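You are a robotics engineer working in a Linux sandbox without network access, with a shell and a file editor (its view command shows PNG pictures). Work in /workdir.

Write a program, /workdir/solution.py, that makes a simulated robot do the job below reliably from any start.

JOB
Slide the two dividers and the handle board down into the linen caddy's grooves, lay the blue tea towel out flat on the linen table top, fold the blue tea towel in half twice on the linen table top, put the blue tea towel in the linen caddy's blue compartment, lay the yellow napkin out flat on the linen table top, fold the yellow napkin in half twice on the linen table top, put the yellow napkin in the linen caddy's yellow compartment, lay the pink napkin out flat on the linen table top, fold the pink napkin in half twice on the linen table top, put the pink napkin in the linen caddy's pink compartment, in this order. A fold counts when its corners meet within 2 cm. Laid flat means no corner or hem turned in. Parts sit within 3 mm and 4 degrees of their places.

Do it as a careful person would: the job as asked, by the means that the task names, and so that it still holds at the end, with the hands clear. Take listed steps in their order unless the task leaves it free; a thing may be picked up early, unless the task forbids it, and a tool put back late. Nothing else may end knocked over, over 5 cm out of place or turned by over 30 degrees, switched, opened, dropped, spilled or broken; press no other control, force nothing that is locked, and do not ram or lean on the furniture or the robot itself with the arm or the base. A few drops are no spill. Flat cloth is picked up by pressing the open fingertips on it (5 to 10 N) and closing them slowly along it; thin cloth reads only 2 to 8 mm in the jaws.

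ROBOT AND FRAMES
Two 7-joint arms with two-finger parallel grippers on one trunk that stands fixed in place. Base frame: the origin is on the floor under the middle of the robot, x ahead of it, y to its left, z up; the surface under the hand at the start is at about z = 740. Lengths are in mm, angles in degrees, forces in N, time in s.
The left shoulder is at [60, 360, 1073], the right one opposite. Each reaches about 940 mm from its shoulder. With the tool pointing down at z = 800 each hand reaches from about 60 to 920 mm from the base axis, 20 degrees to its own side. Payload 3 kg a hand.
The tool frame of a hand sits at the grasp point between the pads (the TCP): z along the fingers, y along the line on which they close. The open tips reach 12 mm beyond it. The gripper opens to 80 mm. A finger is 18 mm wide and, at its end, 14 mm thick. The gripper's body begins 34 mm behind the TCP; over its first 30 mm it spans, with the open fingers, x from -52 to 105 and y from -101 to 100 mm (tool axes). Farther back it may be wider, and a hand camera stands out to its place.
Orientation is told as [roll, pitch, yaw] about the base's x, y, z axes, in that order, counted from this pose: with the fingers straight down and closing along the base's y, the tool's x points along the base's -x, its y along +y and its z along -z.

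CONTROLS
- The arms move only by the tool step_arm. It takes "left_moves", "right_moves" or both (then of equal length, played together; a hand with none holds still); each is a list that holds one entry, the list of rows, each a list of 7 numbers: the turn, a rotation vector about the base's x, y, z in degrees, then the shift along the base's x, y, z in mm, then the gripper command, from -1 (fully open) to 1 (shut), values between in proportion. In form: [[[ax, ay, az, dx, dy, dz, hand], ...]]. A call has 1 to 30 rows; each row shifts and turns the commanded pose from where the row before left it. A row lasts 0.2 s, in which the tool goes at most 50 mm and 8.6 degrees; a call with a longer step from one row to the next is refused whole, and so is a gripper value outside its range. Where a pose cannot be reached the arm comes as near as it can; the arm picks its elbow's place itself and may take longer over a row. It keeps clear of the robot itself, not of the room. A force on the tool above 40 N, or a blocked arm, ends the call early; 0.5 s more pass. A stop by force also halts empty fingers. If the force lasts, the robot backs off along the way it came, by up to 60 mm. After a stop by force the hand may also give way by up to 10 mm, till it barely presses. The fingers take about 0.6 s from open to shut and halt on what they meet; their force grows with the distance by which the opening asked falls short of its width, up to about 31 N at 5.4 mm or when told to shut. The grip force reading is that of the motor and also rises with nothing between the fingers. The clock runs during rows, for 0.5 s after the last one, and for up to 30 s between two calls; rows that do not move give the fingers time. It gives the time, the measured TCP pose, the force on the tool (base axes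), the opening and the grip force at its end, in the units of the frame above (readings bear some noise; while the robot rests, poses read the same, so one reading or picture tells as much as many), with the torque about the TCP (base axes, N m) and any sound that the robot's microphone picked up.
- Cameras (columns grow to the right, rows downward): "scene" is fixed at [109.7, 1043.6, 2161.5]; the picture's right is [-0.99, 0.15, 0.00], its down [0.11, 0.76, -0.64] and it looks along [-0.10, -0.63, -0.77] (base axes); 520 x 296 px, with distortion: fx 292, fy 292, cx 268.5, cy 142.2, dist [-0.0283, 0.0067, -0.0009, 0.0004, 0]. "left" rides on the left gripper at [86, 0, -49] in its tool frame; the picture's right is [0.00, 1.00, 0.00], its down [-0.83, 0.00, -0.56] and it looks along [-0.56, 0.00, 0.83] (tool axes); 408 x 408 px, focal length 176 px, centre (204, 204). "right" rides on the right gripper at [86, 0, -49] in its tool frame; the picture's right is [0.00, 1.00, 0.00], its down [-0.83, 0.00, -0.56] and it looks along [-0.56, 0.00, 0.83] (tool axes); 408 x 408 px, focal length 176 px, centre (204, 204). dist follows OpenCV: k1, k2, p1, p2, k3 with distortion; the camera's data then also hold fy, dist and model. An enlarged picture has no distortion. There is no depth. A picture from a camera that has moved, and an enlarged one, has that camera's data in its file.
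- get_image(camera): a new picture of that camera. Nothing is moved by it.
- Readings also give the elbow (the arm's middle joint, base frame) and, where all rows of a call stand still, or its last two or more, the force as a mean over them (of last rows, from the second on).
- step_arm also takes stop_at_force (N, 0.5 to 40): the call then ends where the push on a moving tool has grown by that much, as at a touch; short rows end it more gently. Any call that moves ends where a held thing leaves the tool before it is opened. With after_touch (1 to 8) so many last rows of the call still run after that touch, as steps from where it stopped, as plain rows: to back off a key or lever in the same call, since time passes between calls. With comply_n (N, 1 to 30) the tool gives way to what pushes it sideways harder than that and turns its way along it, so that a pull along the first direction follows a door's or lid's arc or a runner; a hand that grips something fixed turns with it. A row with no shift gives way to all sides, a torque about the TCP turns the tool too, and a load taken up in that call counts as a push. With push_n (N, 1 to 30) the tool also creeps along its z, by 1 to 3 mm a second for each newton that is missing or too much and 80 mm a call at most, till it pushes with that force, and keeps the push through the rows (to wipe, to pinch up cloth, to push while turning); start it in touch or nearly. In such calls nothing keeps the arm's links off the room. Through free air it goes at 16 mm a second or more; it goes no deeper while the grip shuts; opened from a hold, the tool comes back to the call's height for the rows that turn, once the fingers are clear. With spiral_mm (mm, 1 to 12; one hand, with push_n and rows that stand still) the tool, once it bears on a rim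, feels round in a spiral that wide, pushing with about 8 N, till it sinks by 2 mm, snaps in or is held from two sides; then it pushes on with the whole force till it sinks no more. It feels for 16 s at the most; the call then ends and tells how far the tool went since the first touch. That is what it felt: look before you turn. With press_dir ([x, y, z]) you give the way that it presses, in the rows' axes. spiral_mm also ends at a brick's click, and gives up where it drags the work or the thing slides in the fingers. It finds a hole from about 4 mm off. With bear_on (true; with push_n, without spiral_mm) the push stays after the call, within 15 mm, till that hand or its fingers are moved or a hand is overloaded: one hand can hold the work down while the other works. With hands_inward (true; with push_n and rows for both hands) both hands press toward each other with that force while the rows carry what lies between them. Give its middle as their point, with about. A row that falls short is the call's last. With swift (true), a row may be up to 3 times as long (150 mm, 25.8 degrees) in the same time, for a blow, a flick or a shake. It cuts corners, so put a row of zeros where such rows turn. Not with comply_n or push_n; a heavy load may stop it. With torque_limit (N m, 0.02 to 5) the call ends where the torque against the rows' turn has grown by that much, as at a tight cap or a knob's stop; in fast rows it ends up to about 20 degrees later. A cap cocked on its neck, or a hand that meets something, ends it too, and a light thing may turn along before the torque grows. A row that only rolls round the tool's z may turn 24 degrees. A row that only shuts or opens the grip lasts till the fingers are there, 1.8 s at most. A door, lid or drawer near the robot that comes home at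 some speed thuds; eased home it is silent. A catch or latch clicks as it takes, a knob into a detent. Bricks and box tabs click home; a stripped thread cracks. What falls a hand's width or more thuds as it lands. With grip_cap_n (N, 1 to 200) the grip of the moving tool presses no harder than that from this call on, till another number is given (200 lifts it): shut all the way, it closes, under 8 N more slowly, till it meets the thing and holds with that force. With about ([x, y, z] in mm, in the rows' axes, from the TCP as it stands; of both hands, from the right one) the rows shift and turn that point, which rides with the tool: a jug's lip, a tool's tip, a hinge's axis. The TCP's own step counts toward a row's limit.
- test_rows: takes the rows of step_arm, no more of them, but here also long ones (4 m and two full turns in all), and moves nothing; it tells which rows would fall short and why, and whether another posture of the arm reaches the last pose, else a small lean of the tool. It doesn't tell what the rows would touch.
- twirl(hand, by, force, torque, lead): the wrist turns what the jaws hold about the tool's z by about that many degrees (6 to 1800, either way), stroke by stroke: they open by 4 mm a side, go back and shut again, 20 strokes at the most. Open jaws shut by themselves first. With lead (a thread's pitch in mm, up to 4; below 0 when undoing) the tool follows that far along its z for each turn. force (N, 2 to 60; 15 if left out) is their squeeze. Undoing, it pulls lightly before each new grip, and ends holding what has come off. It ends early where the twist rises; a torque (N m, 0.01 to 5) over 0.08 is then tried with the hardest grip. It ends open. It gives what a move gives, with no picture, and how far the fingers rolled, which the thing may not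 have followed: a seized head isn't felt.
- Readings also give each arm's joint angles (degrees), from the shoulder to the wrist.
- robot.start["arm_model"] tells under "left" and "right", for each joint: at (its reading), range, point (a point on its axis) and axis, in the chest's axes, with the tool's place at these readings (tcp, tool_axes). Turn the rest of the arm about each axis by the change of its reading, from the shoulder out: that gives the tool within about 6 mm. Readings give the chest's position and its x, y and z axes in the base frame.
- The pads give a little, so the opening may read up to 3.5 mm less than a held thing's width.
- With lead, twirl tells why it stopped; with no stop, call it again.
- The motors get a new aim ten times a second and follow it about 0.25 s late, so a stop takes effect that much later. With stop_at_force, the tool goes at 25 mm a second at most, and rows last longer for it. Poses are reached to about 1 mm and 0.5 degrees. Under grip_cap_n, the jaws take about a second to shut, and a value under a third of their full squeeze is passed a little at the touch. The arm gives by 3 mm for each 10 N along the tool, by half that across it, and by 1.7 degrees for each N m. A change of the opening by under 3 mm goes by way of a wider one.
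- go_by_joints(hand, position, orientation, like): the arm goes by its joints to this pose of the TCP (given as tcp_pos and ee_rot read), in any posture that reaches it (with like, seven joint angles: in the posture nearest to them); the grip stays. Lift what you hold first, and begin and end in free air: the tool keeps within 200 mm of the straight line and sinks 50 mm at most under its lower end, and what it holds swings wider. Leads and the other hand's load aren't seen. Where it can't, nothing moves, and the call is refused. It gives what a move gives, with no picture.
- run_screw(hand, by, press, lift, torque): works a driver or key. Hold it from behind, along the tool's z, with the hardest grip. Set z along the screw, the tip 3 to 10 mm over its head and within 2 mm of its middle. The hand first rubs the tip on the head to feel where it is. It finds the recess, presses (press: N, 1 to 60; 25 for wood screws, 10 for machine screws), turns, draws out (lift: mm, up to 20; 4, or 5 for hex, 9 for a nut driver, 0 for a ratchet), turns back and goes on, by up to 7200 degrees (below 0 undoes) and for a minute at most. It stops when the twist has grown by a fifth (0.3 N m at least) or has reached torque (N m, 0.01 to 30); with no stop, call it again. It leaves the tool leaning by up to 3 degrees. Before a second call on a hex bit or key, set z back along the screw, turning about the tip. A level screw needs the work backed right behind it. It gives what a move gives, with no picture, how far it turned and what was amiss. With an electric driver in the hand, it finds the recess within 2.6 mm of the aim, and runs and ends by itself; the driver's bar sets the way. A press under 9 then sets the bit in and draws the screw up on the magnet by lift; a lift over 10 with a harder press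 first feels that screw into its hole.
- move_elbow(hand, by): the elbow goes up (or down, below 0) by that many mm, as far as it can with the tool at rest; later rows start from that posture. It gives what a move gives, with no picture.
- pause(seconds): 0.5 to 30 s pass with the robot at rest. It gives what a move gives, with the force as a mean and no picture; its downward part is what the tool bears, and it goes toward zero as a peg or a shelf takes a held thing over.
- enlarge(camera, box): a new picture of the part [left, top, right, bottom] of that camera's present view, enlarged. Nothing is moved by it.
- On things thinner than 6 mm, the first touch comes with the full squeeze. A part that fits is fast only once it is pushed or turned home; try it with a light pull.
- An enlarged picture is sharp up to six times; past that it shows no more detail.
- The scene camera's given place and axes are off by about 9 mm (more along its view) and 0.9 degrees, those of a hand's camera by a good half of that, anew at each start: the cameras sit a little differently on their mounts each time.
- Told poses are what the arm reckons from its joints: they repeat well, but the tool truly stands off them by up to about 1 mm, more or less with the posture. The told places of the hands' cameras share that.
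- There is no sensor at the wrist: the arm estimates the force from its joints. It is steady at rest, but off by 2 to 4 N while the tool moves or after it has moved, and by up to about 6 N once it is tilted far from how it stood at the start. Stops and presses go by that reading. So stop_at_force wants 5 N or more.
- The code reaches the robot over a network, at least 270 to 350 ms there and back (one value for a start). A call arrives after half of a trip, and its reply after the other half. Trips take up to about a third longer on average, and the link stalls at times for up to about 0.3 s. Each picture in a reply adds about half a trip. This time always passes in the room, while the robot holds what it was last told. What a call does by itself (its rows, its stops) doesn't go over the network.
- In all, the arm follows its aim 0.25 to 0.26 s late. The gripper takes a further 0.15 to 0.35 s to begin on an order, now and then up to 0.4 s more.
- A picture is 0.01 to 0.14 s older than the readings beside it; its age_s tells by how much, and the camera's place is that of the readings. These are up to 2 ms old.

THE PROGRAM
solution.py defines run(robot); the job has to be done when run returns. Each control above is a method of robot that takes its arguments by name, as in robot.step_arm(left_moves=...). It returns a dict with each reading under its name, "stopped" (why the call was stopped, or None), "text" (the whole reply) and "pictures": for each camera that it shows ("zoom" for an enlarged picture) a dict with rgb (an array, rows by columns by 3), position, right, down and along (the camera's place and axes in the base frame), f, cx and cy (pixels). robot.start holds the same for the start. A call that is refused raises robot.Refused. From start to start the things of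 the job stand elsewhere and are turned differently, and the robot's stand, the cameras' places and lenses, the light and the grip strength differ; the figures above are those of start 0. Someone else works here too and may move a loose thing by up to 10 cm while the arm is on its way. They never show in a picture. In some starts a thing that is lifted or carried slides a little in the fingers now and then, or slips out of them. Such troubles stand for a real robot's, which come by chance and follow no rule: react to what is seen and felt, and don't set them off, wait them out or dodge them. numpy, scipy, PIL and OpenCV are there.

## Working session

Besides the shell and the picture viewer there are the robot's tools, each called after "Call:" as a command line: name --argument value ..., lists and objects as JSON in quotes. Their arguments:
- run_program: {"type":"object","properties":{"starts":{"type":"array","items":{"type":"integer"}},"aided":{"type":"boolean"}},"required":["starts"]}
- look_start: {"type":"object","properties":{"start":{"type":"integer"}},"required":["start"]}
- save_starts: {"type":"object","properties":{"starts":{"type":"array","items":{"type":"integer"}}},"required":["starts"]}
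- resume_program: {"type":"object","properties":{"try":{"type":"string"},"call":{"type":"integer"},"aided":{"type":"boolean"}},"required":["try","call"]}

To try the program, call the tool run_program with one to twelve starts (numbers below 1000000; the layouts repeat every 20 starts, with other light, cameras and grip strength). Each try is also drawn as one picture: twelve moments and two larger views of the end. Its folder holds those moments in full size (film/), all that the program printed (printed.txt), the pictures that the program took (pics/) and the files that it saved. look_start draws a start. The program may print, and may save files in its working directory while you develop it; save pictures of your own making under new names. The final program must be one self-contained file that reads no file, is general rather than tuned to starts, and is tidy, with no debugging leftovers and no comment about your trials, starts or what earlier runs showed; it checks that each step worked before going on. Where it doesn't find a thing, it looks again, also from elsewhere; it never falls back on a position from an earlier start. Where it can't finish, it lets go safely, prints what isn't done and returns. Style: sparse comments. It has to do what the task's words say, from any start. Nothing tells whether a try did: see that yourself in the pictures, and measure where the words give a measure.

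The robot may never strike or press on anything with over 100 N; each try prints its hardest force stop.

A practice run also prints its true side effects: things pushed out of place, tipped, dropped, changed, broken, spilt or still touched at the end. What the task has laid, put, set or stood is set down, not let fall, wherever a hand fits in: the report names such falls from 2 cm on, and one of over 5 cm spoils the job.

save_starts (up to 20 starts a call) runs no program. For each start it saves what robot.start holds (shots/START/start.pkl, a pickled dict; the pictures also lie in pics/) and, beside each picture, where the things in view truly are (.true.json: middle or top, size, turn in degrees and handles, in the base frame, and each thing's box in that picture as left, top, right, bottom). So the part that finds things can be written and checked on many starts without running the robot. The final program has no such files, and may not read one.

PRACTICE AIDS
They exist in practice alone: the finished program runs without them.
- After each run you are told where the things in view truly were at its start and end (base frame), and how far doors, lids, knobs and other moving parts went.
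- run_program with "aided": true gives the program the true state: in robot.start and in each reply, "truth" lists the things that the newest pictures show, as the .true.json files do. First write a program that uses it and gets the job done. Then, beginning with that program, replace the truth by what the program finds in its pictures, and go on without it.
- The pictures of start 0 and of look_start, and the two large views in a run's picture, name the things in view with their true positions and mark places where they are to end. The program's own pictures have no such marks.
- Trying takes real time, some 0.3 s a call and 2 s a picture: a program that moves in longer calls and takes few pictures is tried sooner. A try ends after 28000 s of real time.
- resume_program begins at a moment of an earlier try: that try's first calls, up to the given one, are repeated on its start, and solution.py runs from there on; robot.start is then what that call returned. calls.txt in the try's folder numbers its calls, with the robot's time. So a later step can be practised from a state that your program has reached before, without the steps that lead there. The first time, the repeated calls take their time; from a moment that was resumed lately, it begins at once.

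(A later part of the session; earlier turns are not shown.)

```bash
cd /workdir && cat src/a_core.py
```

```text
"""Fit the linen caddy's boards, then lay out, fold and stow the three cloths."""
from collections import namedtuple

import cv2
import numpy as np
from scipy.optimize import least_squares
from scipy.spatial.transform import Rotation

TABLE = 740.0
TIP = 12.0
DOWN = TABLE + TIP + 2
CLEAR = TABLE + 120
HANDS = ('left', 'right')
SIDE = {'left': 1, 'right': -1}
OTHER = {'left': 'right', 'right': 'left'}
CAMERA_AT = np.array([86.0, 0.0, -49.0])
CAMERA_AXES = np.array([[0, 1, 0], [-0.827, 0, -0.562], [-0.562, 0, 0.827]]).T
SHUT = 0.0
SQUARE_ON = {h: np.array([0.0, 0.0, -90 * SIDE[h]]) for h in HANDS}

# A way point: position, (roll, pitch, yaw) and opening; None keeps the last value.
Way = namedtuple('Way', 'at turn opening', defaults=(None, None, None))


class Failed(Exception):
    """A step could not be done."""


def vec(*values):
    return np.array(values, float)


def norm(v):
    return float(np.linalg.norm(v))


def unit(v):
    return np.asarray(v, float) / max(norm(v), 1e-9)


def heading(v):
    return float(np.degrees(np.arctan2(v[1], v[0])))


def along(angle):
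    return vec(np.cos(np.radians(angle)), np.sin(np.radians(angle)))


def wrap(angle, middle=0.0, period=360.0):
    return middle + (angle - middle + period / 2) % period - period / 2


def tool_axes(turn):
    return Rotation.from_euler('xyz', turn, degrees=True).as_matrix() @ np.diag([-1.0, 1.0, -1.0])


def closing_along(hand, angle):
    """The upright orientation, camera outboard, whose fingers close along this heading."""
    return vec(0, 0, wrap(angle + 90, -80 * SIDE[hand], 180))


def leaning(turn, towards, angle):
    """This orientation with the fingers tipped towards a level direction."""
    tip = Rotation.from_rotvec(np.cross((0, 0, -1), (*towards[:2], 0)) * angle, degrees=True)
    roll, pitch, yaw = (tip * Rotation.from_euler('xyz', turn, degrees=True)).as_euler('xyz', degrees=True)
    return vec(roll, pitch, wrap(yaw, turn[2]))


def across(v):
    return vec(-v[1], v[0])


class Arms:
    """Moves the two hands through way points and keeps their latest readings."""

    def __init__(self, robot):
        self.robot = robot
        self.now = dict(robot.start)
        self.opening = {h: self.width(h) if self.width(h) > 10 else SHUT for h in HANDS}

    def at(self, hand):
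        return np.array(self.now[hand + '_tcp_pos'], float)

    def turn(self, hand):
        roll, pitch, yaw = self.now[hand + '_ee_rot']
        return vec(roll, pitch, wrap(yaw, -60 * SIDE[hand]))

    def force(self, hand):
        return np.array(self.now[hand + '_force'], float)

    def width(self, hand):
        return float(self.now[hand + '_gripper_width'])

    def rows(self, ways, step, least, swing=7.5):
        pose = {h: (self.at(h), self.turn(h)) for h in ways}
        opening = dict(self.opening)
        rows = {h: [] for h in ways}
        for points in zip(*ways.values()):
            legs, count = {}, least
            for hand, point in zip(ways, points):
                at, turn = pose[hand]
                to = at if point.at is None else np.array(point.at, float)
                to_turn = turn if point.turn is None else np.array(point.turn, float)
                if point.opening is not None:
                    opening[hand] = point.opening
                legs[hand] = (to - at, turn, to_turn - turn)
                pose[hand] = (to, to_turn)
                count = max(count, norm(to - at) / step, norm(to_turn - turn) / swing)
            count = int(np.ceil(count))
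            for hand, (shift, turn, change) in legs.items():
                for i in range(count):
                    a, b = (tool_axes(turn + change * k / count) for k in (i, i + 1))
                    spin = Rotation.from_matrix(b @ a.T).as_rotvec(degrees=True)
                    grip = np.clip(1 - opening[hand] / 40, -1, 1)
                    rows[hand].append([float(v) for v in (*spin, *(shift / count), grip)])
        return rows, opening

    def follow(self, ways, step=45.0, least=1, rest=0, **options):
        """Runs the way points; gives why the move ended early or fell short, else None."""
        rows, self.opening = self.rows(ways, step, least)
        for hand in rows:
            rows[hand] += [[0.0] * 6 + rows[hand][-1][6:]] * rest
        trouble = None
        for i in range(0, len(rows[hand]), 30):
            moves = {h + '_moves': [rows[h][i:i + 30]] for h in rows}
            reply = self.robot.step_arm(**moves, **options)
            self.now.update(reply)
            if reply['stopped']:
                return reply['stopped']
            if 'out of reach' in reply['text']:
                trouble = 'out of reach'
        return trouble

    def can(self, ways):
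        rows, _ = self.rows(ways, 1e6, 1, 30.0)
        return 'fall short' not in self.robot.test_rows(**{h + '_moves': [rows[h]] for h in rows})['text']

    def move(self, ways, **options):
        return self.follow({h: [way] for h, way in ways.items()}, **options)

    def rise(self, height=CLEAR):
        low = [h for h in HANDS if self.at(h)[2] < height - 10]
        if low:
            self.move({h: Way((*self.at(h)[:2], height)) for h in low})

    def make_room(self, hand, y):
        """The way point that keeps this hand out of the way of the other one at y."""
        aside = SIDE[hand] * max(330, SIDE[hand] * y + 420)
        if SIDE[hand] * (self.at(hand)[1] - aside) > -10 and self.at(hand)[2] > 1000:
            return Way()
        return Way((420, aside, 1080), SQUARE_ON[hand], 80)

    def travel(self, ways):
        """Moves through free air; a hand without a way point makes room."""
        self.rise()
        hand, way = next(iter(ways.items()))
        return self.move({OTHER[hand]: self.make_room(OTHER[hand], way.at[1]), **ways})

    def off(self, hand, way):
        """How far the hand is from a way point, a degree counting as 2 mm."""
        twist = Rotation.from_matrix(tool_axes(way.turn) @ tool_axes(self.turn(hand)).T).magnitude()
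        return norm(way.at - self.at(hand)) + 2 * np.degrees(twist)

    def unwind(self, hand):
        """Takes an empty hand's arm back to the posture it began in."""
        start = self.robot.start
        self.rise(TABLE + 300)
        try:
            self.now.update(self.robot.go_by_joints(hand=hand, position=start[hand + '_tcp_pos'],
                                                    orientation=start[hand + '_ee_rot'], like=start[hand + '_joint angles']))
        except self.robot.Refused:
            pass

    def poise(self, hand, flare=70.0):
        """Swings the elbow of an empty hand outwards, where it is out of the other arm's way."""
        model, at, turn = self.robot.start['arm_model'][hand], self.at(hand), self.turn(hand)
        chest, shoulder = np.array(self.now['chest position']), np.array(model['point'][0])
        outward = raised(across(unit((at - chest - shoulder)[:2])), 0) * SIDE[hand]
        if abs((self.now[hand + '_elbow'] - chest - shoulder) @ outward - flare) < 45:
            return

        def misfit(angles):
            points = np.array([model['point'][3], model['tcp']], float)
            axes = np.array(model['tool_axes']).T
            for k in range(6, -1, -1):
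                spin = Rotation.from_rotvec(np.multiply(model['axis'][k], angles[k] - model['at'][k]), degrees=True)
                moved = slice(int(k > 2), None)
                points[moved] = spin.apply(points[moved] - model['point'][k]) + model['point'][k]
                axes = spin.as_matrix() @ axes
            return np.r_[points[1] + chest - at, 100 * (axes - tool_axes(turn)).ravel(),
                         0.3 * ((points[0] - shoulder) @ outward - flare), 0.02 * angles[[2, 4]]]

        low, high = np.transpose(model['range'])
        guess = np.clip(np.add(model['at'], [0] * 6 + [SIDE[hand] * turn[2]]), low + 6, high - 6)
        like = least_squares(misfit, guess, bounds=(low + 5, high - 5)).x
        try:
            self.now.update(self.robot.go_by_joints(hand=hand, position=at.tolist(), like=like.tolist(),
                                                    orientation=self.now[hand + '_ee_rot']))
        except self.robot.Refused:
            pass

    def settle(self, hand, way, within):
        """Repeats a move till the hand is this near to it."""
        for _ in range(6):
            if self.off(hand, way) < within:
                return
            self.move({hand: way})

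    def shift(self, hands, by, **options):
        return self.move({h: Way(self.at(h) + by) for h in hands}, **options)

    def grip(self, hands, opening, **options):
        return self.move({h: Way(opening=opening) for h in hands}, **options)

    def press(self, hands, force):
        for _ in range(4):
            self.move({h: Way() for h in hands}, least=4, push_n=force)
            if all(self.force(h)[2] > force - 2 for h in hands):
                return True
        return False
```

```bash
cd /workdir && cat src/b_view.py
```

```text
class View:
    """A picture with its camera's pose, corrected by the mount's measured error."""

    def __init__(self, picture, mount=np.zeros(6)):
        self.rgb = picture.get('rgb')
        self.f, self.centre = float(picture['f']), vec(picture['cx'], picture['cy'])
        self.told = (np.array(picture['position'], float),
                     np.array([picture['right'], picture['down'], picture['along']], float).T)
        self.correct(mount)

    def correct(self, mount):
        position, axes = self.told
        self.position = position + axes @ mount[:3]
        self.axes = axes @ Rotation.from_rotvec(mount[3:], degrees=True).as_matrix()

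    def pixel(self, points):
        local = (np.asarray(points, float) - self.position) @ self.axes
        return self.centre + self.f * local[..., :2] / np.maximum(local[..., 2:], 1e-3)

    def ray(self, pixels):
        flat = (np.asarray(pixels, float) - self.centre) / self.f
        return np.concatenate([flat, np.ones_like(flat[..., :1])], -1) @ self.axes.T

    def ground(self, pixels, z):
        ray = self.ray(pixels)
        return self.position + ray * (z - self.position[2]) / ray[..., 2:]

    def depth(self, points):
        return (np.asarray(points, float) - self.position) @ self.axes[:, 2]

    def past_fingers(self):
        """Which pixels the hand's own fingers cannot cover."""
        rows = (np.arange(len(self.rgb)) - self.centre[1]) / self.f < 0.3
        return np.repeat(rows[:, None], self.rgb.shape[1], 1)


def sample(image, pixels):
    """The picture's values at these pixels; NaN outside it."""
    pixels = (pixels - 0.5).astype(np.float32)
    return cv2.remap(image.astype(np.float32), pixels[..., 0], pixels[..., 1], cv2.INTER_LINEAR,
                     borderMode=cv2.BORDER_CONSTANT, borderValue=(np.nan,) * 3)


class Plan:
    """A view mapped onto a level plane: rows run along x, columns along y."""

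    def __init__(self, view, low, high, z, cell=1):
        self.low = np.array(low, float)
        x, y = np.meshgrid(np.arange(low[0], high[0], cell), np.arange(low[1], high[1], cell), indexing='ij')
        self.xy = np.stack([x, y], -1)
        self.rgb = sample(view.rgb, view.pixel(np.dstack([self.xy, np.full(x.shape, z)])))
        self.seen = np.isfinite(self.rgb).all(-1)
        self.rgb = np.nan_to_num(self.rgb)

    def outline(self, mask):
        contours = cv2.findContours(mask.astype(np.uint8), cv2.RETR_EXTERNAL, cv2.CHAIN_APPROX_NONE)[0]
        return max(contours, key=cv2.contourArea)[:, 0, ::-1] + self.low if contours else None


def chroma(rgb, blur=1.2):
    logs = np.log(cv2.GaussianBlur(rgb.astype(np.float32), (0, 0), blur) + 4)
    return np.stack([logs[..., 0] - logs[..., 1], logs[..., 2] - logs[..., 1]], -1)


def ramp(values, zero, one):
    return np.clip((values - zero) / (one - zero), 0, 1)


def commonest(tints):
    """The densest tint among these."""
    counts, u, v = np.histogram2d(*tints.T, 100, [[-1, 1], [-1, 1]])
    i, j = np.unravel_index(cv2.GaussianBlur(counts, (0, 0), 1.5).argmax(), counts.shape)
    return vec(u[i] + 0.01, v[j] + 0.01)


def rim_marks(view, corners, level, reach):
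    """Where the level drops across a convex body's outline: two corners and a pixel for each mark."""
    if view.depth(corners).min() < 10:
        return np.empty((0, 5))
    pixels = view.pixel(corners)
    hull = cv2.convexHull(pixels.astype(np.float32), returnPoints=False)[:, 0]
    offsets = np.linspace(-reach, reach, 41)
    marks = []
    for i, j in zip(hull, np.roll(hull, -1)):
        count = int(np.clip(norm(corners[j] - corners[i]) / 5, 6, 30))
        points = corners[i] + np.linspace(0.1, 0.9, count)[:, None] * (corners[j] - corners[i])
        outward = -across(unit(pixels[j] - pixels[i])) * view.f / view.depth(points)[:, None]
        profiles = sample(level, view.pixel(points)[:, None] + outward[:, None] * offsets[:, None])
        for pixel, out, profile in zip(view.pixel(points), outward, profiles):
            drop = profile[:-4] - profile[4:]
            k = int(np.argmax(drop))
            if np.isfinite(drop).all() and 0 < k < len(drop) - 1 and profile[:k + 1].max() - profile[k + 4:].min() > 0.45:
                weights = np.maximum(drop - 0.6 * drop[k], 0) * (np.abs(np.arange(len(drop)) - k) < 9)
                marks.append((i, j, *(pixel + out * (weights @ offsets[2:-2]) / weights.sum()), 1 / norm(out)))
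    return np.array(marks).reshape(-1, 5)


def rim_gaps(view, corners, marks):
    """How far each mark lies off the outline, in mm."""
    pixels = view.pixel(corners)
    first, second = pixels[marks[:, 0].astype(int)], pixels[marks[:, 1].astype(int)]
    way, to = second - first, marks[:, 2:4] - first
    return (way[:, 1] * to[:, 0] - way[:, 0] * to[:, 1]) / np.linalg.norm(way, axis=1) * marks[:, 4]


def fit_outlines(start, doubt, scene, reaches):
    """Adjusts the parameters until scene(parameters), a list of (view, corners, level), fits the pictures.

    Gives the parameters and the number of marks that agree with them."""
    start = found = np.array(start, float)
    for reach in reaches:
        marks = [rim_marks(*item, reach) for item in scene(found)]

        def misfit(values):
            gaps = [rim_gaps(view, corners, m) for (view, corners, _), m in zip(scene(values), marks)]
            return np.concatenate(gaps + [(values - start) / doubt * 0.3])

        found = least_squares(misfit, found, loss='soft_l1', f_scale=reach / 12, x_scale=doubt, max_nfev=40).x
    return found, int((np.abs(misfit(found)[:-len(found)]) < 0.8).sum())


def cloth_mask(plan, colour, wood):
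    """Where the plan shows this cloth; tints are taken against the table's."""
    tint = chroma(plan.rgb) - wood
    near = plan.seen & (np.linalg.norm(tint, axis=-1) < 0.15)
    if near.sum() > 2000:
        tint -= np.median(tint[near], 0)
    u, v = np.moveaxis(tint, -1, 0)
    if colour == 'yellow':
        core, rim = v + 1.3 * u < -0.36, v + 1.3 * u < -0.23
    elif colour == 'pink':
        core, rim = (v + 1.3 * u > 0.45) & (u > 0.08), (v + 1.3 * u > 0.3) & (u > -0.02)
    else:
        core, rim = (v - u > 0.85) & (v + u > -0.25), (v - u > 0.38) & (u < -0.12)
    core = cv2.morphologyEx((core & plan.seen).astype(np.uint8), cv2.MORPH_OPEN, np.ones((3, 3)))
    reach = cv2.dilate(core, cv2.getStructuringElement(cv2.MORPH_ELLIPSE, (25, 25)))
    mask = cv2.morphologyEx((rim & plan.seen & (reach > 0)).astype(np.uint8), cv2.MORPH_CLOSE, np.ones((3, 3)))
    return cv2.morphologyEx(mask, cv2.MORPH_OPEN, np.ones((3, 3)))


Corner = namedtuple('Corner', 'at inward quality index arms ends')


class Shape:
    """A cloth's outline on the table, with the points of it that look like corners."""

    def __init__(self, outline):
        closed = np.vstack([outline, outline[:1]]).astype(float)
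        if cv2.contourArea(closed.astype(np.float32), True) < 0:
            closed = closed[::-1]
        closed[:-1] = sum(np.roll(closed[:-1], k, 0) for k in range(-2, 3)) / 5
        closed[-1] = closed[0]
        length = np.r_[0, np.cumsum(np.linalg.norm(np.diff(closed, axis=0), axis=1))]
        self.points = np.stack([np.interp(np.arange(0, length[-1]), length, c) for c in closed.T], -1)
        self.contour = self.points.astype(np.float32)
        moments = cv2.moments(self.contour)
        self.area = moments['m00']
        self.middle = vec(moments['m10'], moments['m01']) / max(self.area, 1)
        self.corners = self.find_corners()

    def stretch(self, start, sense, first, last):
        return self.points[(start + sense * np.arange(first, last)) % len(self.points)]

    def depth(self, point):
        return cv2.pointPolygonTest(self.contour, (float(point[0]), float(point[1])), True)

    def straight_end(self, start, sense):
        """How far the outline runs straight from here."""
        best = 20
        for count in range(25, min(450, len(self.points) // 2), 5):
            run = self.stretch(start, sense, 3, count)
            way = unit(run[-1] - run[0])
            if np.abs((run - run[0]) @ vec(-way[1], way[0])).max() > 4 + 0.012 * count:
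                break
            best = count
        return (start + sense * best) % len(self.points)

    def find_corners(self):
        back = self.points - np.roll(self.points, 14, 0)
        ahead = np.roll(self.points, -14, 0) - self.points
        bend = np.degrees(np.arctan2(back[:, 0] * ahead[:, 1] - back[:, 1] * ahead[:, 0], (back * ahead).sum(1)))
        peak = np.max([np.roll(bend, k) for k in range(-12, 13)], 0)
        corners = []
        for i in np.flatnonzero((bend > 30) & (bend >= peak)):
            arms, anchors, rough = [], [], 0.0
            for sense in (1, -1):
                run = self.stretch(i, sense, 5, 36)
                _, spread, axes = np.linalg.svd(run - run.mean(0))
                arms.append(axes[0] * np.sign(axes[0] @ (run[-1] - run[0])))
                anchors.append(run.mean(0))
                rough = max(rough, spread[1] / np.sqrt(len(run)))
            angle = np.degrees(np.arccos(np.clip(arms[0] @ arms[1], -1, 1)))
            tip = self.points[i]
            blunt = 10.0
            if 25 < angle < 155:
                t = np.linalg.solve(np.array([arms[0], -arms[1]]).T, anchors[1] - anchors[0])
                blunt = norm(anchors[0] + t[0] * arms[0] - tip)
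                if blunt < 6:
                    tip = anchors[0] + t[0] * arms[0]
            quality = np.exp(-((angle - 90) / 18) ** 2 - (rough / 1.8) ** 2 - (blunt / 7) ** 2)
            ends = [self.straight_end(i, sense) for sense in (1, -1)]
            corners.append(Corner(tip, unit(arms[0] + arms[1]), float(quality), i, arms, ends))
        return corners


class Eyes:
    """Takes pictures with the hands' cameras."""

    def __init__(self, robot, arms):
        self.robot, self.arms = robot, arms
        self.mount = {h: np.zeros(6) for h in HANDS}
        self.wood = {}

    def go(self, hand, camera, turn):
        """Takes the hand's camera to this place."""
        way = Way(np.array(camera, float) - tool_axes(turn) @ CAMERA_AT, turn, 80)
        self.arms.travel({hand: way})
        if self.arms.off(hand, way) > 70:
            self.arms.unwind(hand)
            self.arms.travel({hand: way})

    def aim(self, hand, camera, points, yaw):
        """A close-up of these points from this place."""
        sight = unit(np.mean(points, 0) - camera)
        self.go(hand, camera, leaning(vec(0, 15, yaw), unit(sight[:2]), np.degrees(np.arccos(-sight[2]))))
        return self.close_up(hand, points)

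    def whole(self, hand):
        return View(self.robot.get_image(camera=hand)['pictures'][hand], self.mount[hand])

    def close_up(self, hand, points):
        """An enlarged picture that just holds these points."""
        axes = tool_axes(self.arms.turn(hand))
        right, down, ahead = (axes @ CAMERA_AXES).T
        guess = View(dict(position=self.arms.at(hand) + axes @ CAMERA_AT, right=right, down=down,
                          along=ahead, f=176, cx=204, cy=204), self.mount[hand])
        pixels = np.clip(guess.pixel(points), 0, 408)
        low, high = pixels.min(0), pixels.max(0)
        half = np.clip((high - low).max() / 2, 34, 204)
        middle = np.clip((low + high) / 2, half, 408 - half)
        box = [float(v) for v in (*(middle - half), *(middle + half))]
        return View(self.robot.enlarge(camera=hand, box=box)['pictures']['zoom'], self.mount[hand])

    def plan(self, hand, low, high, z=TABLE + 2):
        box = [(x, y, z) for x in (low[0], high[0]) for y in (low[1], high[1])]
        return Plan(self.close_up(hand, box), low, high, z)
```

```bash
cd /workdir && cat src/c1_caddy.py
```

```text
FLOOR = TABLE + 8
RIM = TABLE + 48
CADDY = vec(262, 125)
PATCH = vec(50, 85)
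MOUNT_DOUBT = vec(4, 4, 8, 0.6, 0.6, 0.6)
# Each compartment's place along the caddy, and its patch's tint against the caddy's green.
COMPARTMENTS = {'yellow': (-166.0, vec(0.24, -0.44)), 'blue': (0.0, vec(-0.17, 0.39)), 'pink': (166.0, vec(0.44, 0.19))}
SQUARE = np.array([(-1, -1), (1, -1), (1, 1), (-1, 1)], float)


def placed(pose, points):
    """Points given in the frame (x, y, heading), in the base frame."""
    points = np.asarray(points, float)
    return pose[:2] + points[..., :1] * along(pose[2]) + points[..., 1:2] * along(pose[2] + 90)


def raised(points, z):
    points = np.asarray(points, float)[..., :2]
    return np.concatenate([points, np.full(points.shape[:-1] + (1,), z)], -1)


def strung(*points):
    """Points every few mm along the line through these."""
    return np.concatenate([np.linspace(a, b, int(norm(np.subtract(a, b)) / 4) + 2) for a, b in zip(points, points[1:])])


def touches(points, way, opening, margin=4.0):
    """True if the hand would touch the table or one of these points on its way in to this way point."""
    axes = tool_axes(way.turn)
    x, y, z = ((points - way.at) @ axes).T
    body = (x > -52 - margin) & (x < 105 + margin) & (np.abs(y) < 101 + margin) & (z < margin - 34)
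    fingers = (np.abs(x) < 9 + margin) & (np.abs(y) < opening / 2 + 18 + margin - 0.3 * z) & (z < TIP + margin / 2)
    lowest = min((way.at + axes @ (a, b, -34))[2] for a in (-52, 105) for b in (-101, 101))
    return bool((body | fingers).any() or lowest < TABLE + margin)


def spot_caddy(view):
    """The caddy's rough pose from its three patches, or None."""
    plan = Plan(view, (100, -800), (1200, 400), FLOOR, 4)
    tint = np.where(plan.seen[..., None], cv2.blur(chroma(plan.rgb), (7, 7)), np.nan)
    best, pose = 0.45, None
    for angle in range(-30, 31, 4):
        def seen_at(*point):
            return np.roll(tint, -np.rint(placed(vec(0, 0, angle), point) / 4).astype(int), (0, 1))

        shares = []
        for place, contrast in COMPARTMENTS.values():
            for x, y in SQUARE:
                step = seen_at(place + 24 * x, 55 * y) - seen_at(place + 70 * x, 55 * y)
                shares.append(np.clip(1 - np.linalg.norm(step - contrast, axis=-1) / norm(contrast), 0, 1))
        score = cv2.blur(np.nan_to_num(shares).mean(0), (3, 13))
        if score.max() > best:
            best, pose = score.max(), vec(*plan.xy[np.unravel_index(score.argmax(), score.shape)], angle)
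    return pose


def patch_levels(view):
    tint = chroma(view.rgb, 0.7)
    return {colour: tint @ contrast / (contrast @ contrast) for colour, (_, contrast) in COMPARTMENTS.items()}


def patches(view, levels, pose):
    """The scene of the coloured patches in one view."""
    return [(view, raised(placed(pose, SQUARE * PATCH + (COMPARTMENTS[colour][0], 0)), FLOOR), level)
            for colour, level in levels.items()]


class Table:
    """Where the caddy stands and which part of the table top is free to work on."""

    def __init__(self, arms, eyes):
        self.arms, self.eyes = arms, eyes
        self.caddy = self.find_caddy()
        views = self.calibrate()
        self.front = self.front_edge(views['right'][::2])
        self.back = self.front + 325
        for hand in HANDS:
            plan = Plan(views[hand][0], (self.front + 10, self.right + 15), (self.back, self.right + 300), TABLE, 2)
            eyes.wood[hand] = commonest(chroma(plan.rgb)[plan.seen])

    @property
    def right(self):
        return placed(self.caddy, SQUARE * CADDY)[:, 1].max()

    def fixtures(self):
        """Points along the top edges of the caddy and of the leaflet behind the work place."""
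        rim = strung(*raised(placed(self.caddy, SQUARE[[0, 1, 2, 3, 0]] * CADDY), RIM))
        handle = strung(*raised(placed(self.caddy, [(CADDY[0] - 8, -100), (CADDY[0] - 8, 100)]), RIM + 30))
        leaflet = [strung((self.front + 495, self.right + 90, z), (self.front + 495, self.right + 560, z))
                   for z in np.arange(TABLE, TABLE + 280, 20)]
        return np.concatenate([rim, handle, *leaflet])

    def find_caddy(self):
        pose = spot_caddy(View(self.arms.robot.start['pictures']['right']))
        for camera in ((420, -380, 1180), (600, -300, 1180), (350, -150, 1180)):
            if pose is None:
                self.eyes.go('right', camera, vec(0, 15, 0))
                pose = spot_caddy(self.eyes.whole('right'))
        if pose is None:
            raise Failed('the caddy is not to be seen')
        return pose

    def calibrate(self):
        """Measures the caddy's pose and both cameras' mounts from several sides; gives the views."""
        x, y, _ = self.caddy
        stations = {'right': [((x - 200, y + 50, 1050), (0, 18, 0)), ((x - 80, y - 70, 990), (0, 14, 90)),
                              ((x, y - 20, 1040), (0, 10, 160))],
                    'left': [((x - 240, max(y + 210, -170), 1080), (0, 0, -55)),
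                             ((x - 80, max(y + 250, -110), 1100), (0, 0, -115))]}
        views = {hand: [] for hand in HANDS}
        for hand, poses in stations.items():
            for camera, turn in poses:
                self.eyes.go(hand, camera, vec(*turn))
                views[hand].append(self.eyes.whole(hand))
        levels = {view: patch_levels(view) for hand in HANDS for view in views[hand]}

        def scene(values):
            items = []
            for hand, mount in zip(HANDS, values[3:].reshape(2, 6)):
                for view in views[hand]:
                    view.correct(mount)
                    items += patches(view, levels[view], values[:3])
            return items

        found, agreeing = fit_outlines(np.r_[self.caddy, np.zeros(12)], np.r_[30, 30, 10, MOUNT_DOUBT, MOUNT_DOUBT],
                                       scene, (24, 12, 5, 3))
        if agreeing < 400:
            raise Failed('the caddy could not be measured')
        self.caddy = found[:3]
        self.eyes.mount = dict(zip(HANDS, found[3:].reshape(2, 6)))
        return views

    def front_edge(self, views):
        """The table's near edge: where it cuts off the dark stand of the robot in every view."""
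        end = placed(self.caddy, SQUARE * CADDY)[:, 0].min()
        steps = []
        for view in views:
            plan = Plan(view, (end - 150, self.caddy[1] - 100), (end - 4, self.caddy[1] + 280), TABLE)
            light = plan.rgb[..., 0] / (plan.rgb[-10:, :, 0].mean() + 1)
            both = plan.seen[6:] & plan.seen[:-6]
            steps.append(((light[6:] - light[:-6]) * both).mean(1))
        return plan.low[0] + 3 + int(np.argmax(np.min(steps, 0)))

    def measure_caddy(self, hand):
        """Updates the caddy's pose from where the hand stands; true if the patches were seen."""
        view = self.eyes.whole(hand)
        levels, mount = patch_levels(view), self.eyes.mount[hand]

        def scene(values):
            view.correct(mount + np.r_[view.told[1][2] * values[3], 0, 0, 0])
            return patches(view, levels, values[:3])

        found, agreeing = fit_outlines(np.r_[self.caddy, 0], (20, 20, 5, 1), scene, (16, 6, 2.5))
        if agreeing > 55:
            self.caddy = found[:3]
        return agreeing > 55

    def refind_caddy(self):
        self.eyes.go('right', self.caddy * (1, 1, 0) + (-130, -60, 1120), vec(0, 15, 90))
        pose = spot_caddy(self.eyes.whole('right'))
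        if pose is not None:
            self.caddy = pose
        if not self.measure_caddy('right'):
            raise Failed('the caddy is not to be seen')
```

```bash
cd /workdir && cat src/c2_boards.py
```

```text
Board = namedtuple('Board', 'name groove height')
BOARDS = (Board('near divider', -83.0, 40.0), Board('far divider', 83.0, 40.0), Board('handle board', -249.0, 70.0))
HALF_BOARD = 119.5
WAIST = 20.0
IN_HOLDER = TABLE + 5
OFF_CENTRE = 45.0
CARRY = TABLE + 75

# A board's pose is its middle, WAIST above its foot, then its heading, pitch and roll.


def board_axes(poses):
    """The directions along a board, through it and up it."""
    return np.moveaxis(Rotation.from_euler('ZYX', np.asarray(poses)[..., 3:], degrees=True).as_matrix(), -1, 0)


def board_top(board, run):
    return np.interp(np.abs(run), (55, HALF_BOARD), (board.height, 40)) - WAIST


def board_corners(board, pose):
    runs = (-HALF_BOARD, HALF_BOARD, -55, 55)[:2 if board.height == 40 else 4]
    face = [(run, -WAIST) for run in runs[:2]] + [(run, board_top(board, run)) for run in runs]
    return pose[:3] + np.array([(run, side, up) for run, up in face for side in (-3, 3)]) @ board_axes(pose)


def board_edges(board, pose):
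    run = np.linspace(-HALF_BOARD, HALF_BOARD, 60)
    edges = [np.c_[run, 0 * run, up] for up in (board_top(board, run), 0 * run, 0 * run - WAIST)]
    return pose[:3] + np.concatenate(edges) @ board_axes(pose)


def upright(place, foot):
    return vec(place[0], place[1], foot + WAIST, place[2], 0, 0)


def board_level(view, wood):
    """1 where the picture is white or pale green, 0 on the wood."""
    u, v = np.moveaxis(chroma(view.rgb, 1.0) - wood, -1, 0)
    return np.clip((v - u) / 0.28, -0.2, 1.2)


def board_evidence(board, view, wood):
    """Where the picture has this board's colour."""
    u, v = np.moveaxis(chroma(view.rgb, 0.7) - wood, -1, 0)
    light = cv2.GaussianBlur(view.rgb[..., 1].astype(np.float32), (0, 0), 0.7)
    light /= np.median(light[np.hypot(u, v) <= np.percentile(np.hypot(u, v), 20)])
    towel = cv2.morphologyEx((v - u > 0.75).astype(np.uint8), cv2.MORPH_CLOSE, np.ones((9, 9)))
    pale = ramp(v - u, 0.08, 0.18) * ramp(v - u, 0.8, 0.65) * (1 - towel) * ramp(u + v, 0.25, 0.18)
    if board.height > 40:
        own = pale * ramp(u + v, 0.06, -0.06) * ramp(light, 2.0, 1.6)
    else:
        own = pale * (1 - ramp(u + v, -0.04, -0.1) * ramp(light, 2.0, 1.6)) * ramp(light, 0.6, 0.9)
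    return np.where(view.past_fingers(), own, np.nan)


def changes(view, before):
    """Where a picture differs from an earlier one taken from the same place."""
    rows, columns = np.indices(view.rgb.shape[:2]) + 0.5
    earlier = sample(before.rgb, before.pixel(view.ground(np.dstack([columns, rows]), FLOOR + 15)))
    now, then = (np.log(cv2.GaussianBlur(rgb.astype(np.float32), (0, 0), 0.9) + 8) for rgb in (view.rgb, earlier))
    step = np.nan_to_num(now - then)
    return ramp(np.abs(step - np.median(step, (0, 1))).max(-1), 0.04, 0.14)


def board_scores(board, poses, evidence):
    """How well boards in these poses fill the evidence of each view, with none just outside their outlines."""
    along_it, through, up = (axis[:, None] for axis in board_axes(poses))
    run = np.linspace(-112, 112, 12)[:, None]
    middle = poses[:, None, :3]
    foot, top = (middle + along_it * run + up * height for height in (-WAIST, board_top(board, run)))
    ends = np.concatenate([middle + along_it * end + up * height for end in (-126, 126) for height in (-14, 0, 14)], 1)
    scores = []
    for view, image in evidence:
        def seen(*points, unknown):
            return np.nan_to_num(sample(image, view.pixel(np.concatenate(points, 1))), nan=unknown).mean(1)

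        side = np.cross(along_it, view.position - middle)
        side /= np.linalg.norm(side, axis=-1, keepdims=True) * np.sign((side * up).sum(-1, keepdims=True) + 1e-9)
        thick = 3 * np.abs((side * through).sum(-1, keepdims=True))
        inside = seen(foot + side * (1.5 - thick), (2 * foot + top) / 3, top + side * (thick - 1.5), unknown=0.3)
        outside = seen(foot - side * (thick + 4), top + side * (thick + 4), unknown=0.2)
        scores.append(inside - 0.8 * outside - 0.2 * seen(ends, unknown=0.2))
    return np.mean(scores, 0)


def search_boards(board, evidence, low, high, standing):
    """Likely poses of such boards within the box, best first, each with its score."""
    random = np.random.default_rng(0)
    heights = [IN_HOLDER + 36] if standing else np.arange(TABLE + 4, RIM + 45, 6)
    cells = np.stack(np.meshgrid(np.arange(low[0], high[0], 3), np.arange(low[1], high[1], 3), heights), -1)
    cells = cells.reshape(len(cells), -1, 3)
    support = np.mean([np.nan_to_num(sample(image, view.pixel(cells)), nan=0.3) for view, image in evidence], 0)
    cells = cells[support > min(0.7, 0.75 * support.max())]
    if len(cells) < 10:
        return []
    first, second = cells[random.integers(len(cells), size=(2, 200000))]
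    span = np.linalg.norm(second - first, axis=1)
    first, second, span = (a[(span > 60) & (span < 235)][:6000] for a in (first, second, span))
    if not len(span):
        return []
    way = (second - first) / span[:, None]
    poses = np.c_[(first + second) / 2 + way * ((HALF_BOARD - span / 2) * random.uniform(-1, 1, len(span)))[:, None],
                  np.degrees(np.arctan2(way[:, 1], way[:, 0])), -np.degrees(np.arcsin(way[:, 2])),
                  random.choice((-90, -45, 0, 0, 45, 90), len(span))]
    spread = vec(1, 1, 1, 0.6, 0.6, 3)
    if standing:
        poses[:, [2, 4, 5]] = IN_HOLDER + WAIST, 0, 0
        spread *= (1, 1, 0, 1, 0, 0)

    def rated(poses):
        along_it, _, up = board_axes(poses)
        lowest = poses[:, 2] - HALF_BOARD * np.abs(along_it[:, 2]) - WAIST * np.abs(up[:, 2])
        outside = (poses[:, :2] < low) | (poses[:, :2] > high)
        return board_scores(board, poses, evidence) - 0.02 * np.maximum(TABLE - lowest, 0) - outside.any(1)

    poses = poses[np.argsort(-rated(poses))[:120]]
    for turn, size in enumerate(np.geomspace(6, 0.5, 36)):
        steps = random.normal(size=(len(poses), 24, 6)) * spread * size * (random.random((len(poses), 24, 6)) < 0.5)
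        steps[..., :3] += board_axes(poses)[0][:, None] * random.normal(size=(len(poses), 24, 1)) * 2 * size
        steps[:, 0] = 0
        tries = poses[:, None] + steps
        scores = rated(tries.reshape(-1, 6)).reshape(len(poses), -1)
        order = np.argsort(-scores.max(1))[:max(24, 120 - 12 * turn)]
        poses, scores = tries[order, scores.argmax(1)[order]], scores.max(1)[order]
    return list(zip(scores, poses))


def stands(pose):
    along_it, through, _ = board_axes(pose)
    return abs(along_it[2]) < 0.07 and abs(through[2]) < 0.25 and pose[2] < IN_HOLDER + WAIST + 7


class Fitter:
    """Takes the boards from wherever they are and slides them into their grooves."""

    def __init__(self, arms, eyes, table):
        self.arms, self.eyes, self.table = arms, eyes, table
        self.seated, self.waiting, self.before = [], [], None
        self.low = vec(table.front - 10, table.right - 290)
        self.high = vec(table.front + 500, table.right + 400)

    def survey(self, aside):
        """Three views of the caddy and the table beside it."""
        x, y = (self.low + self.high) / 2
        corners = raised(self.low + (self.high - self.low) * (SQUARE + 1) / 2, FLOOR)
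        stations = [((x - 170, y - 20, 1200), 0), ((min(x + 110, 640), min(y + 60, -100), 1170), 0), ((x - 20, y - 200, 1200), 30)]
        return [self.eyes.aim('right', vec(*camera) + aside, corners, yaw) for camera, yaw in stations]

    def evidence(self, board, views):
        return [(view, board_evidence(board, view, self.eyes.wood['right'])) for view in views]

    def beside_caddy(self, board, views, standing=True):
        """The poses of the boards of this kind that are not yet in the caddy, nearest first."""
        evidence, found = self.evidence(board, views), []
        for _ in range(2 if board is BOARDS[0] else 1):
            best = search_boards(board, evidence, (self.low[0], self.table.right + 60), self.high, standing)[:1]
            if best and best[0][0] > (0.4 if standing else 0.6):
                found.append(best[0][1])
                for view, image in evidence:
                    outline = cv2.convexHull(view.pixel(board_corners(board, found[-1])).astype(np.int32))
                    cv2.fillConvexPoly(image, outline, 0)
                    cv2.polylines(image, [outline], True, 0, 3)
        return sorted(found, key=lambda pose: pose[0])

    def find(self, board):
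        """The board's pose: where the scene has changed since its first sight, or else beside the caddy."""
        views = self.survey((0, 0, 0))
        found = self.beside_caddy(board, views)
        if self.before is not None:
            evidence = [(view, image * changes(view, before))
                        for (view, image), before in zip(self.evidence(board, views), self.before)]
            best = search_boards(board, evidence, self.low, self.high, False)[:1]
            if best and best[0][0] > (0.7 if len(found) > (board is BOARDS[0]) else 0.37):
                return best[0][1]
        if found and self.before is None:
            self.before, self.waiting = views, [board_edges(board, pose) for pose in found[1:]]
            if board is not BOARDS[-1]:
                self.waiting += [board_edges(BOARDS[-1], pose) for pose in self.beside_caddy(BOARDS[-1], views)]
        for aside in ((-40, 130, -30), (-90, -70, -60)):
            if not found:
                views = self.survey(aside)
                found = self.beside_caddy(board, views) or self.beside_caddy(board, views, False)
        if not found:
            raise Failed(f'the {board.name} is not to be seen')
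        return found[0]

    def obstacles(self):
        seated = [board_edges(board, upright(self.groove(board), FLOOR)) for board in self.seated]
        return np.concatenate([self.table.fixtures(), *seated, *self.waiting])

    def groove(self, board):
        return vec(*placed(self.table.caddy, (board.groove, 0)), self.table.caddy[2] + 90)

    def bench(self):
        return vec(self.table.front + 175, self.table.right + 120, 0)

    def holds(self, hand, least=2, most=12):
        return least < self.arms.width(hand) < most

    def reaches(self, hand, stops):
        """Clears the other hand away if this one can go through these way points."""
        other = OTHER[hand]
        aside = self.arms.make_room(other, SIDE[other] * max(SIDE[other] * stop.at[1] for stop in stops))
        if not self.arms.can({hand: stops, other: [aside] * len(stops)}):
            return False
        self.arms.move({other: aside})
        return True

    def hold_at(self, hand, place, foot, height, lean=0.0, offset=OFF_CENTRE):
        """The way point at which this hand holds an upright board at this height over its foot."""
        turn = closing_along(hand, place[2] + 90)
        outboard = tool_axes(turn)[:, 0]
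        turn = leaning(turn, along(wrap(place[2] + 90, 0, 180)), lean)
        return Way(vec(*place[:2], foot) + outboard * offset - tool_axes(turn)[:, 2] * height, turn)

    def choose_hold(self, board, place):
        """A hand that reaches both the board and its groove, how high it grips and how far it leans."""
        for lean in (0, 4, 8, 12):
            for hand in ('right', 'left'):
                height = next((h for h in board.height - vec(10, 7, 4) if not touches(
                    self.obstacles(), self.hold_at(hand, place, IN_HOLDER, h, lean), 0, 3)), board.height - 1)
                stops = [self.hold_at(hand, place + (8, 0, 0), foot, height, lean) for foot in (CARRY, IN_HOLDER, CARRY)]
                stops += [self.hold_at(hand, self.groove(board) - (8, 0, 0), foot, height) for foot in (CARRY, FLOOR)]
                if self.reaches(hand, stops):
                    return hand, height, lean
        return None

    def measure(self, board, hand, corners_for, start, doubt):
        """Fits the board's outline in a close-up of its outboard half; None if it is not there."""
        axes, at = tool_axes(self.arms.turn(hand)), self.arms.at(hand)
        view = self.eyes.close_up(hand, [at + axes @ p for p in ((112, 0, 45), (5, 0, 20))])
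        level = board_level(view, self.eyes.wood[hand])
        found, agreeing = fit_outlines(start, doubt, lambda values: [(view, corners_for(values), level)], (14, 6, 2))
        return found if agreeing > 14 else None

    def pick(self, board, pose, hand, height, lean):
        """Grips a standing board and lifts it; gives the grip's height over its foot, or None."""
        arms, place = self.arms, pose[[0, 1, 3]]
        foot = TABLE if norm(place[:2] - self.bench()[:2]) < 60 else IN_HOLDER
        opening = 28 if board.height == 40 else 52
        over = self.hold_at(hand, place, foot + 48, board.height - 1, lean)
        arms.follow({hand: [Way(over.at + (0, 0, 60), over.turn, opening), over]})

        def leaning_pose(p):
            pose = upright(p, foot) + (0, 0, 0, 0, 0, p[3])
            return pose + np.r_[(board_axes(pose)[2] - (0, 0, 1)) * WAIST, 0, 0, 0]

        found = self.measure(board, hand, lambda p: board_corners(board, leaning_pose(p)), np.r_[place, 0], (10, 10, 4, 3))
        if found is None:
            return None
        place, hold = found[:3], self.hold_at(hand, found[:3], foot, height, lean)
        slant = raised(board_axes(leaning_pose(found))[2] + tool_axes(hold.turn)[:, 2], 0) * height * (0.8 if opening < 30 else 0.3)
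        arms.move({hand: Way(hold.at + slant - tool_axes(hold.turn)[:, 2] * 30, hold.turn)})
        if not arms.move({hand: Way(hold.at + slant)}, step=8, stop_at_force=12):
            arms.follow({hand: [hold, Way(opening=SHUT)]})
        height = arms.at(hand)[2] - foot
        if not self.holds(hand):
            arms.grip([hand], opening)
            return None
        arms.follow({hand: [Way(arms.at(hand) - tool_axes(hold.turn)[:, 2] * 25),
                            self.hold_at(hand, place, CARRY, height, lean)]}, step=12)
        return height

    def in_hand(self, board, hand, height):
        """The board's pose in the tool's frame, taken with y and z reversed."""
        axes, at = tool_axes(self.arms.turn(hand)) * (1, -1, -1), self.arms.at(hand)
        return self.measure(board, hand, lambda p: at + board_corners(board, p) @ axes.T,
                            vec(-OFF_CENTRE, 0, WAIST - height, 0, 0, 0), (10, 0.7, 0.15, 0.4, 0.6, 0.3))

    def above_groove(self, board, hand, grip, foot):
        place = self.groove(board)
        turn = closing_along(hand, place[2] + 90) - (0, 0, grip[3])
        return Way(vec(*place[:2], foot + WAIST) - tool_axes(turn) @ (grip[:3] * (1, -1, -1)), turn)

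    def threading(self, board, entry):
        """Way points that feed the far end of the board into its groove, and then the end under the camera."""
        outboard, sideways, _ = tool_axes(entry.turn).T
        middle = raised(self.groove(board), RIM)

        def way(out, near, far):
            (near_aside, near_up), (far_aside, far_up) = near, far
            tilt, swing = np.degrees(vec(near_up - far_up, near_aside - far_aside) / (2 * HALF_BOARD))
            turn = leaning(entry.turn, outboard, tilt) - (0, 0, swing)
            shift = outboard * out + sideways * (near_aside + far_aside) / 2 + (0, 0, (near_up + far_up) / 2)
            return Way(middle + shift + tool_axes(turn) @ tool_axes(entry.turn).T @ (entry.at - middle), turn)

        parts = np.linspace(0, 1, 45)
        sweep = 3 * np.sin(6 * np.pi * parts) * np.minimum(1, 4 - 4 * parts)
        return ([way(1, (aside, 12 - 7 * part), (aside, 3 - 10 * part)) for part, aside in zip(parts, sweep)]
                + [way(max(-3.5, 1 - 30 * part), (aside, 5 - 16 * part), (0, -7 - 3 * part)) for part, aside in zip(parts, sweep)])

    def slide_in(self, board, hand, height):
        """Lines the held board up with its grooves and lowers it; true if it went all the way down."""
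        arms, grip = self.arms, self.in_hand(board, hand, height)
        if grip is None or abs(grip[4]) > 4:
            return False
        high, low = (self.above_groove(board, hand, grip, foot) for foot in (CARRY, RIM + 10))
        inland = vec(max(0, self.table.front + 140 - high.at[0]), 0, 0)
        arms.follow({hand: [Way(high.at + inland, high.turn), Way(low.at + inland * 0.6 + (0, 0, 4)), low]}, step=25)
        if not self.holds(hand) or not self.table.measure_caddy(hand):
            return False
        entry = self.above_groove(board, hand, grip, RIM)
        ways = self.threading(board, entry)
        arms.settle(hand, ways[0], 1.0)
        aim = entry.at - 1.5 * tool_axes(entry.turn)[:, 0]
        if not arms.follow({hand: ways + [Way(aim - (0, 0, 14), entry.turn)]}, stop_at_force=18):
            arms.move({hand: Way(aim - (0, 0, 50), entry.turn)}, step=5, stop_at_force=8)
        return self.holds(hand) and arms.at(hand)[2] - entry.at[2] < FLOOR - RIM + 7

    def press_home(self, board, hand):
        """Lets go and presses on the board's top; true if that is where it belongs at both ends."""
        arms, top = self.arms, FLOOR + board.height + TIP
        arms.follow({hand: [Way(opening=26), Way((*arms.at(hand)[:2], top + 20))]}, step=15)
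        heights = []
        for run in (45, -45):
            spot = placed(self.groove(board), (run, 0))
            arms.move({hand: Way((*spot, top + 15), None, SHUT)}, step=25, rest=2)
            arms.move({hand: Way((*spot, top - 8))}, step=4, stop_at_force=7)
            heights.append(arms.at(hand)[2] - top)
            arms.shift([hand], (0, 0, 15))
        arms.rise(TABLE + 150)
        return np.abs(heights).max() < 3.5

    def stand_on_bench(self, hand, height, offset=OFF_CENTRE):
        """Presses the held board's foot on the free table, so that it sits level; gives the grip's height."""
        arms = self.arms
        arms.move({hand: Way((*arms.at(hand)[:2], max(arms.at(hand)[2], CARRY + 20 + height)))}, step=12)
        stops = [self.hold_at(hand, self.bench(), foot, height, 0, offset) for foot in (CARRY + 20, TABLE + 45, TABLE - 20)]
        arms.follow({hand: stops[:2]}, step=25)
        if self.holds(hand):
            arms.move({hand: stops[2]}, step=5, stop_at_force=8)
        return arms.at(hand)[2] - TABLE

    def let_go(self, hand, opening=30):
        self.arms.grip([hand], opening, rest=1)
        self.arms.shift([hand], -50 * tool_axes(self.arms.turn(hand))[:, 2], step=15)

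    def rescue_grips(self, board, pose):
        """Grips on a fallen board, best first: hand, way point, opening, offset along the board and its up direction."""
        along_it, through, up = board_axes(pose)
        if board.height == 40 and up[2] < 0:
            up = -up
        grips = []
        for run in (55, -55, 75, -75, 35, -35, 95, -95, 0):
            top = board_top(board, run)
            flat = through * np.sign(through[2])
            for point, outward, opening in ((up * (top - 8), up, 34.0),
                                            (up * (top - WAIST) / 2 + flat * 8, flat, min(80, top + WAIST + 22))):
                for hand in HANDS if outward[2] > 0.55 else ():
                    for sense in (1, -1):
                        axes = np.array([sense * along_it, np.cross(-outward, sense * along_it), -outward]).T
                        turn = Rotation.from_matrix(axes * (-1, 1, -1)).as_euler('xyz', degrees=True)
                        turn[2] = wrap(turn[2], -80 * SIDE[hand])
                        way = Way(pose[:3] + along_it * run + point, turn, opening)
                        cost = (2 * (1 - outward[2]) + abs(abs(run) - 55) / 100 + 0.5 * (run * sense < 30)
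                                + abs(turn[2] + 80 * SIDE[hand]) / 400 - SIDE[hand] * way.at[1] / 3000)
                        if abs(turn[2] + 80 * SIDE[hand]) < 115:
                            grips.append((cost, hand, way, outward is up, run * sense, up))
        return [grip[1:] for grip in sorted(grips, key=lambda grip: grip[0])]

    def rescue(self, board, pose, skip):
        """Brings a board that lies, leans or stands out of reach to the free table, upright if it can."""
        arms, obstacles = self.arms, self.obstacles()
        for hand, way, edgewise, offset, up in self.rescue_grips(board, pose):
            back = Way(way.at - tool_axes(way.turn)[:, 2] * 45, way.turn, way.opening)
            high = Way((*back.at[:2], max(CLEAR + 30, back.at[2] + 20)), way.turn, way.opening)
            bench = self.hold_at(hand, self.bench(), CARRY, 30, 0, offset)
            if not touches(obstacles, way, way.opening, 3) and self.reaches(hand, [high, back, way, high, bench]):
                skip -= 1
                if skip < 0:
                    break
        else:
            return
        arms.follow({hand: [high, back]})
        arms.move({hand: Way(way.at + tool_axes(way.turn)[:, 2] * 2)}, step=6, stop_at_force=7)
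        arms.shift([hand], (0, 0, 1))
        arms.grip([hand], SHUT)
        if not (self.holds(hand) if edgewise else self.holds(hand, 30, 76)):
            return self.let_go(hand, way.opening)
        arms.shift([hand], (0, 0, 90), step=12)
        if not edgewise and offset >= 30:
            handed = self.hand_over(board, hand, offset, np.sign(tool_axes(way.turn)[:, 1] @ up))
            if handed:
                hand, offset, edgewise = OTHER[hand], handed, True
        if edgewise:
            self.stand_on_bench(hand, board_top(board, offset) + WAIST - 8, offset)
            return self.let_go(hand)
        stops = [self.hold_at(hand, self.bench(), z, TIP, 0, offset) for z in (CARRY + 30, TABLE + 30, TABLE - 5)]
        arms.follow({hand: stops[:2]}, step=25)
        arms.move({hand: stops[2]}, step=5, stop_at_force=7)
        self.let_go(hand, way.opening)

    def hand_over(self, board, giver, offset, upward):
        """Passes a board held flat to the other hand, which takes its top edge; gives that grip's offset, or None."""
        arms, taker, side = self.arms, OTHER[giver], SIDE[giver]
        taken = max(OFF_CENTRE, 110 - offset)
        up = vec(0, -side, 1) / np.sqrt(2)
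        for upward in (upward, -upward)[:2 if board.height == 40 else 1]:
            yaws = (0, 180 * side) if upward == -side else (-180 * side, 0)
            turns = [leaning(vec(0, 0, yaw), (0, toward), 45) for yaw, toward in zip(yaws, (-side, side))]
            (give_x, _, give_z), (take_x, _, take_z) = (tool_axes(turn).T for turn in turns)
            for x, y in ((150, 0), (190, 0), (150, 80), (150, -80), (110, 0), (230, 0)):
                middle = vec(self.table.front + x, max(y, self.table.right + 60), TABLE + 170)
                give = Way(middle + give_x * offset + up * (board_top(board, offset) - WAIST) / 2 - give_z * 8, turns[0])
                take = Way(middle + take_x * taken + up * (board_top(board, taken) - 8), turns[1], 40)
                ready = Way(take.at - take_z * 90, take.turn, 40)
                away = Way(give.at - give_z * 70)
                if arms.can({giver: [give, Way(), away], taker: [ready, take, Way()]}):
                    arms.rise(TABLE + 170)
                    arms.move({giver: give, taker: ready}, step=30)
                    if self.holds(giver, 30, 76) and not arms.move({taker: take}, step=8, stop_at_force=8):
                        arms.grip([taker], SHUT)
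                    if not self.holds(taker):
                        arms.follow({taker: [Way(opening=40), ready]})
                        arms.move({taker: arms.make_room(taker, self.bench()[1])})
                        return None
                    arms.follow({giver: [Way(opening=80), away]}, step=15)
                    arms.move({giver: arms.make_room(giver, self.bench()[1])})
                    return taken
        return None

    def fit(self, board):
        self.before = None
        fumbles = 0
        for _ in range(12):
            pose = self.find(board)
            choice = self.choose_hold(board, pose[[0, 1, 3]]) if stands(pose) and pose[1] > self.table.right + 60 else None
            if choice is None:
                self.rescue(board, pose, fumbles % 4)
                fumbles += 1
                continue
            hand, height, fumbles = choice[0], self.pick(board, pose, *choice), 0
            for _ in range(4):
                if height is None or not self.holds(hand):
                    break
                if self.slide_in(board, hand, height):
                    if self.press_home(board, hand):
                        return self.seated.append(board)
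                    break
                if self.holds(hand):
                    height = self.stand_on_bench(hand, height)
                    self.arms.shift([hand], (0, 0, CARRY - TABLE), step=15)
            if height is not None and self.holds(hand):
                self.stand_on_bench(hand, height)
                self.let_go(hand)
        raise Failed(f'the {board.name} would not go into its grooves')
```

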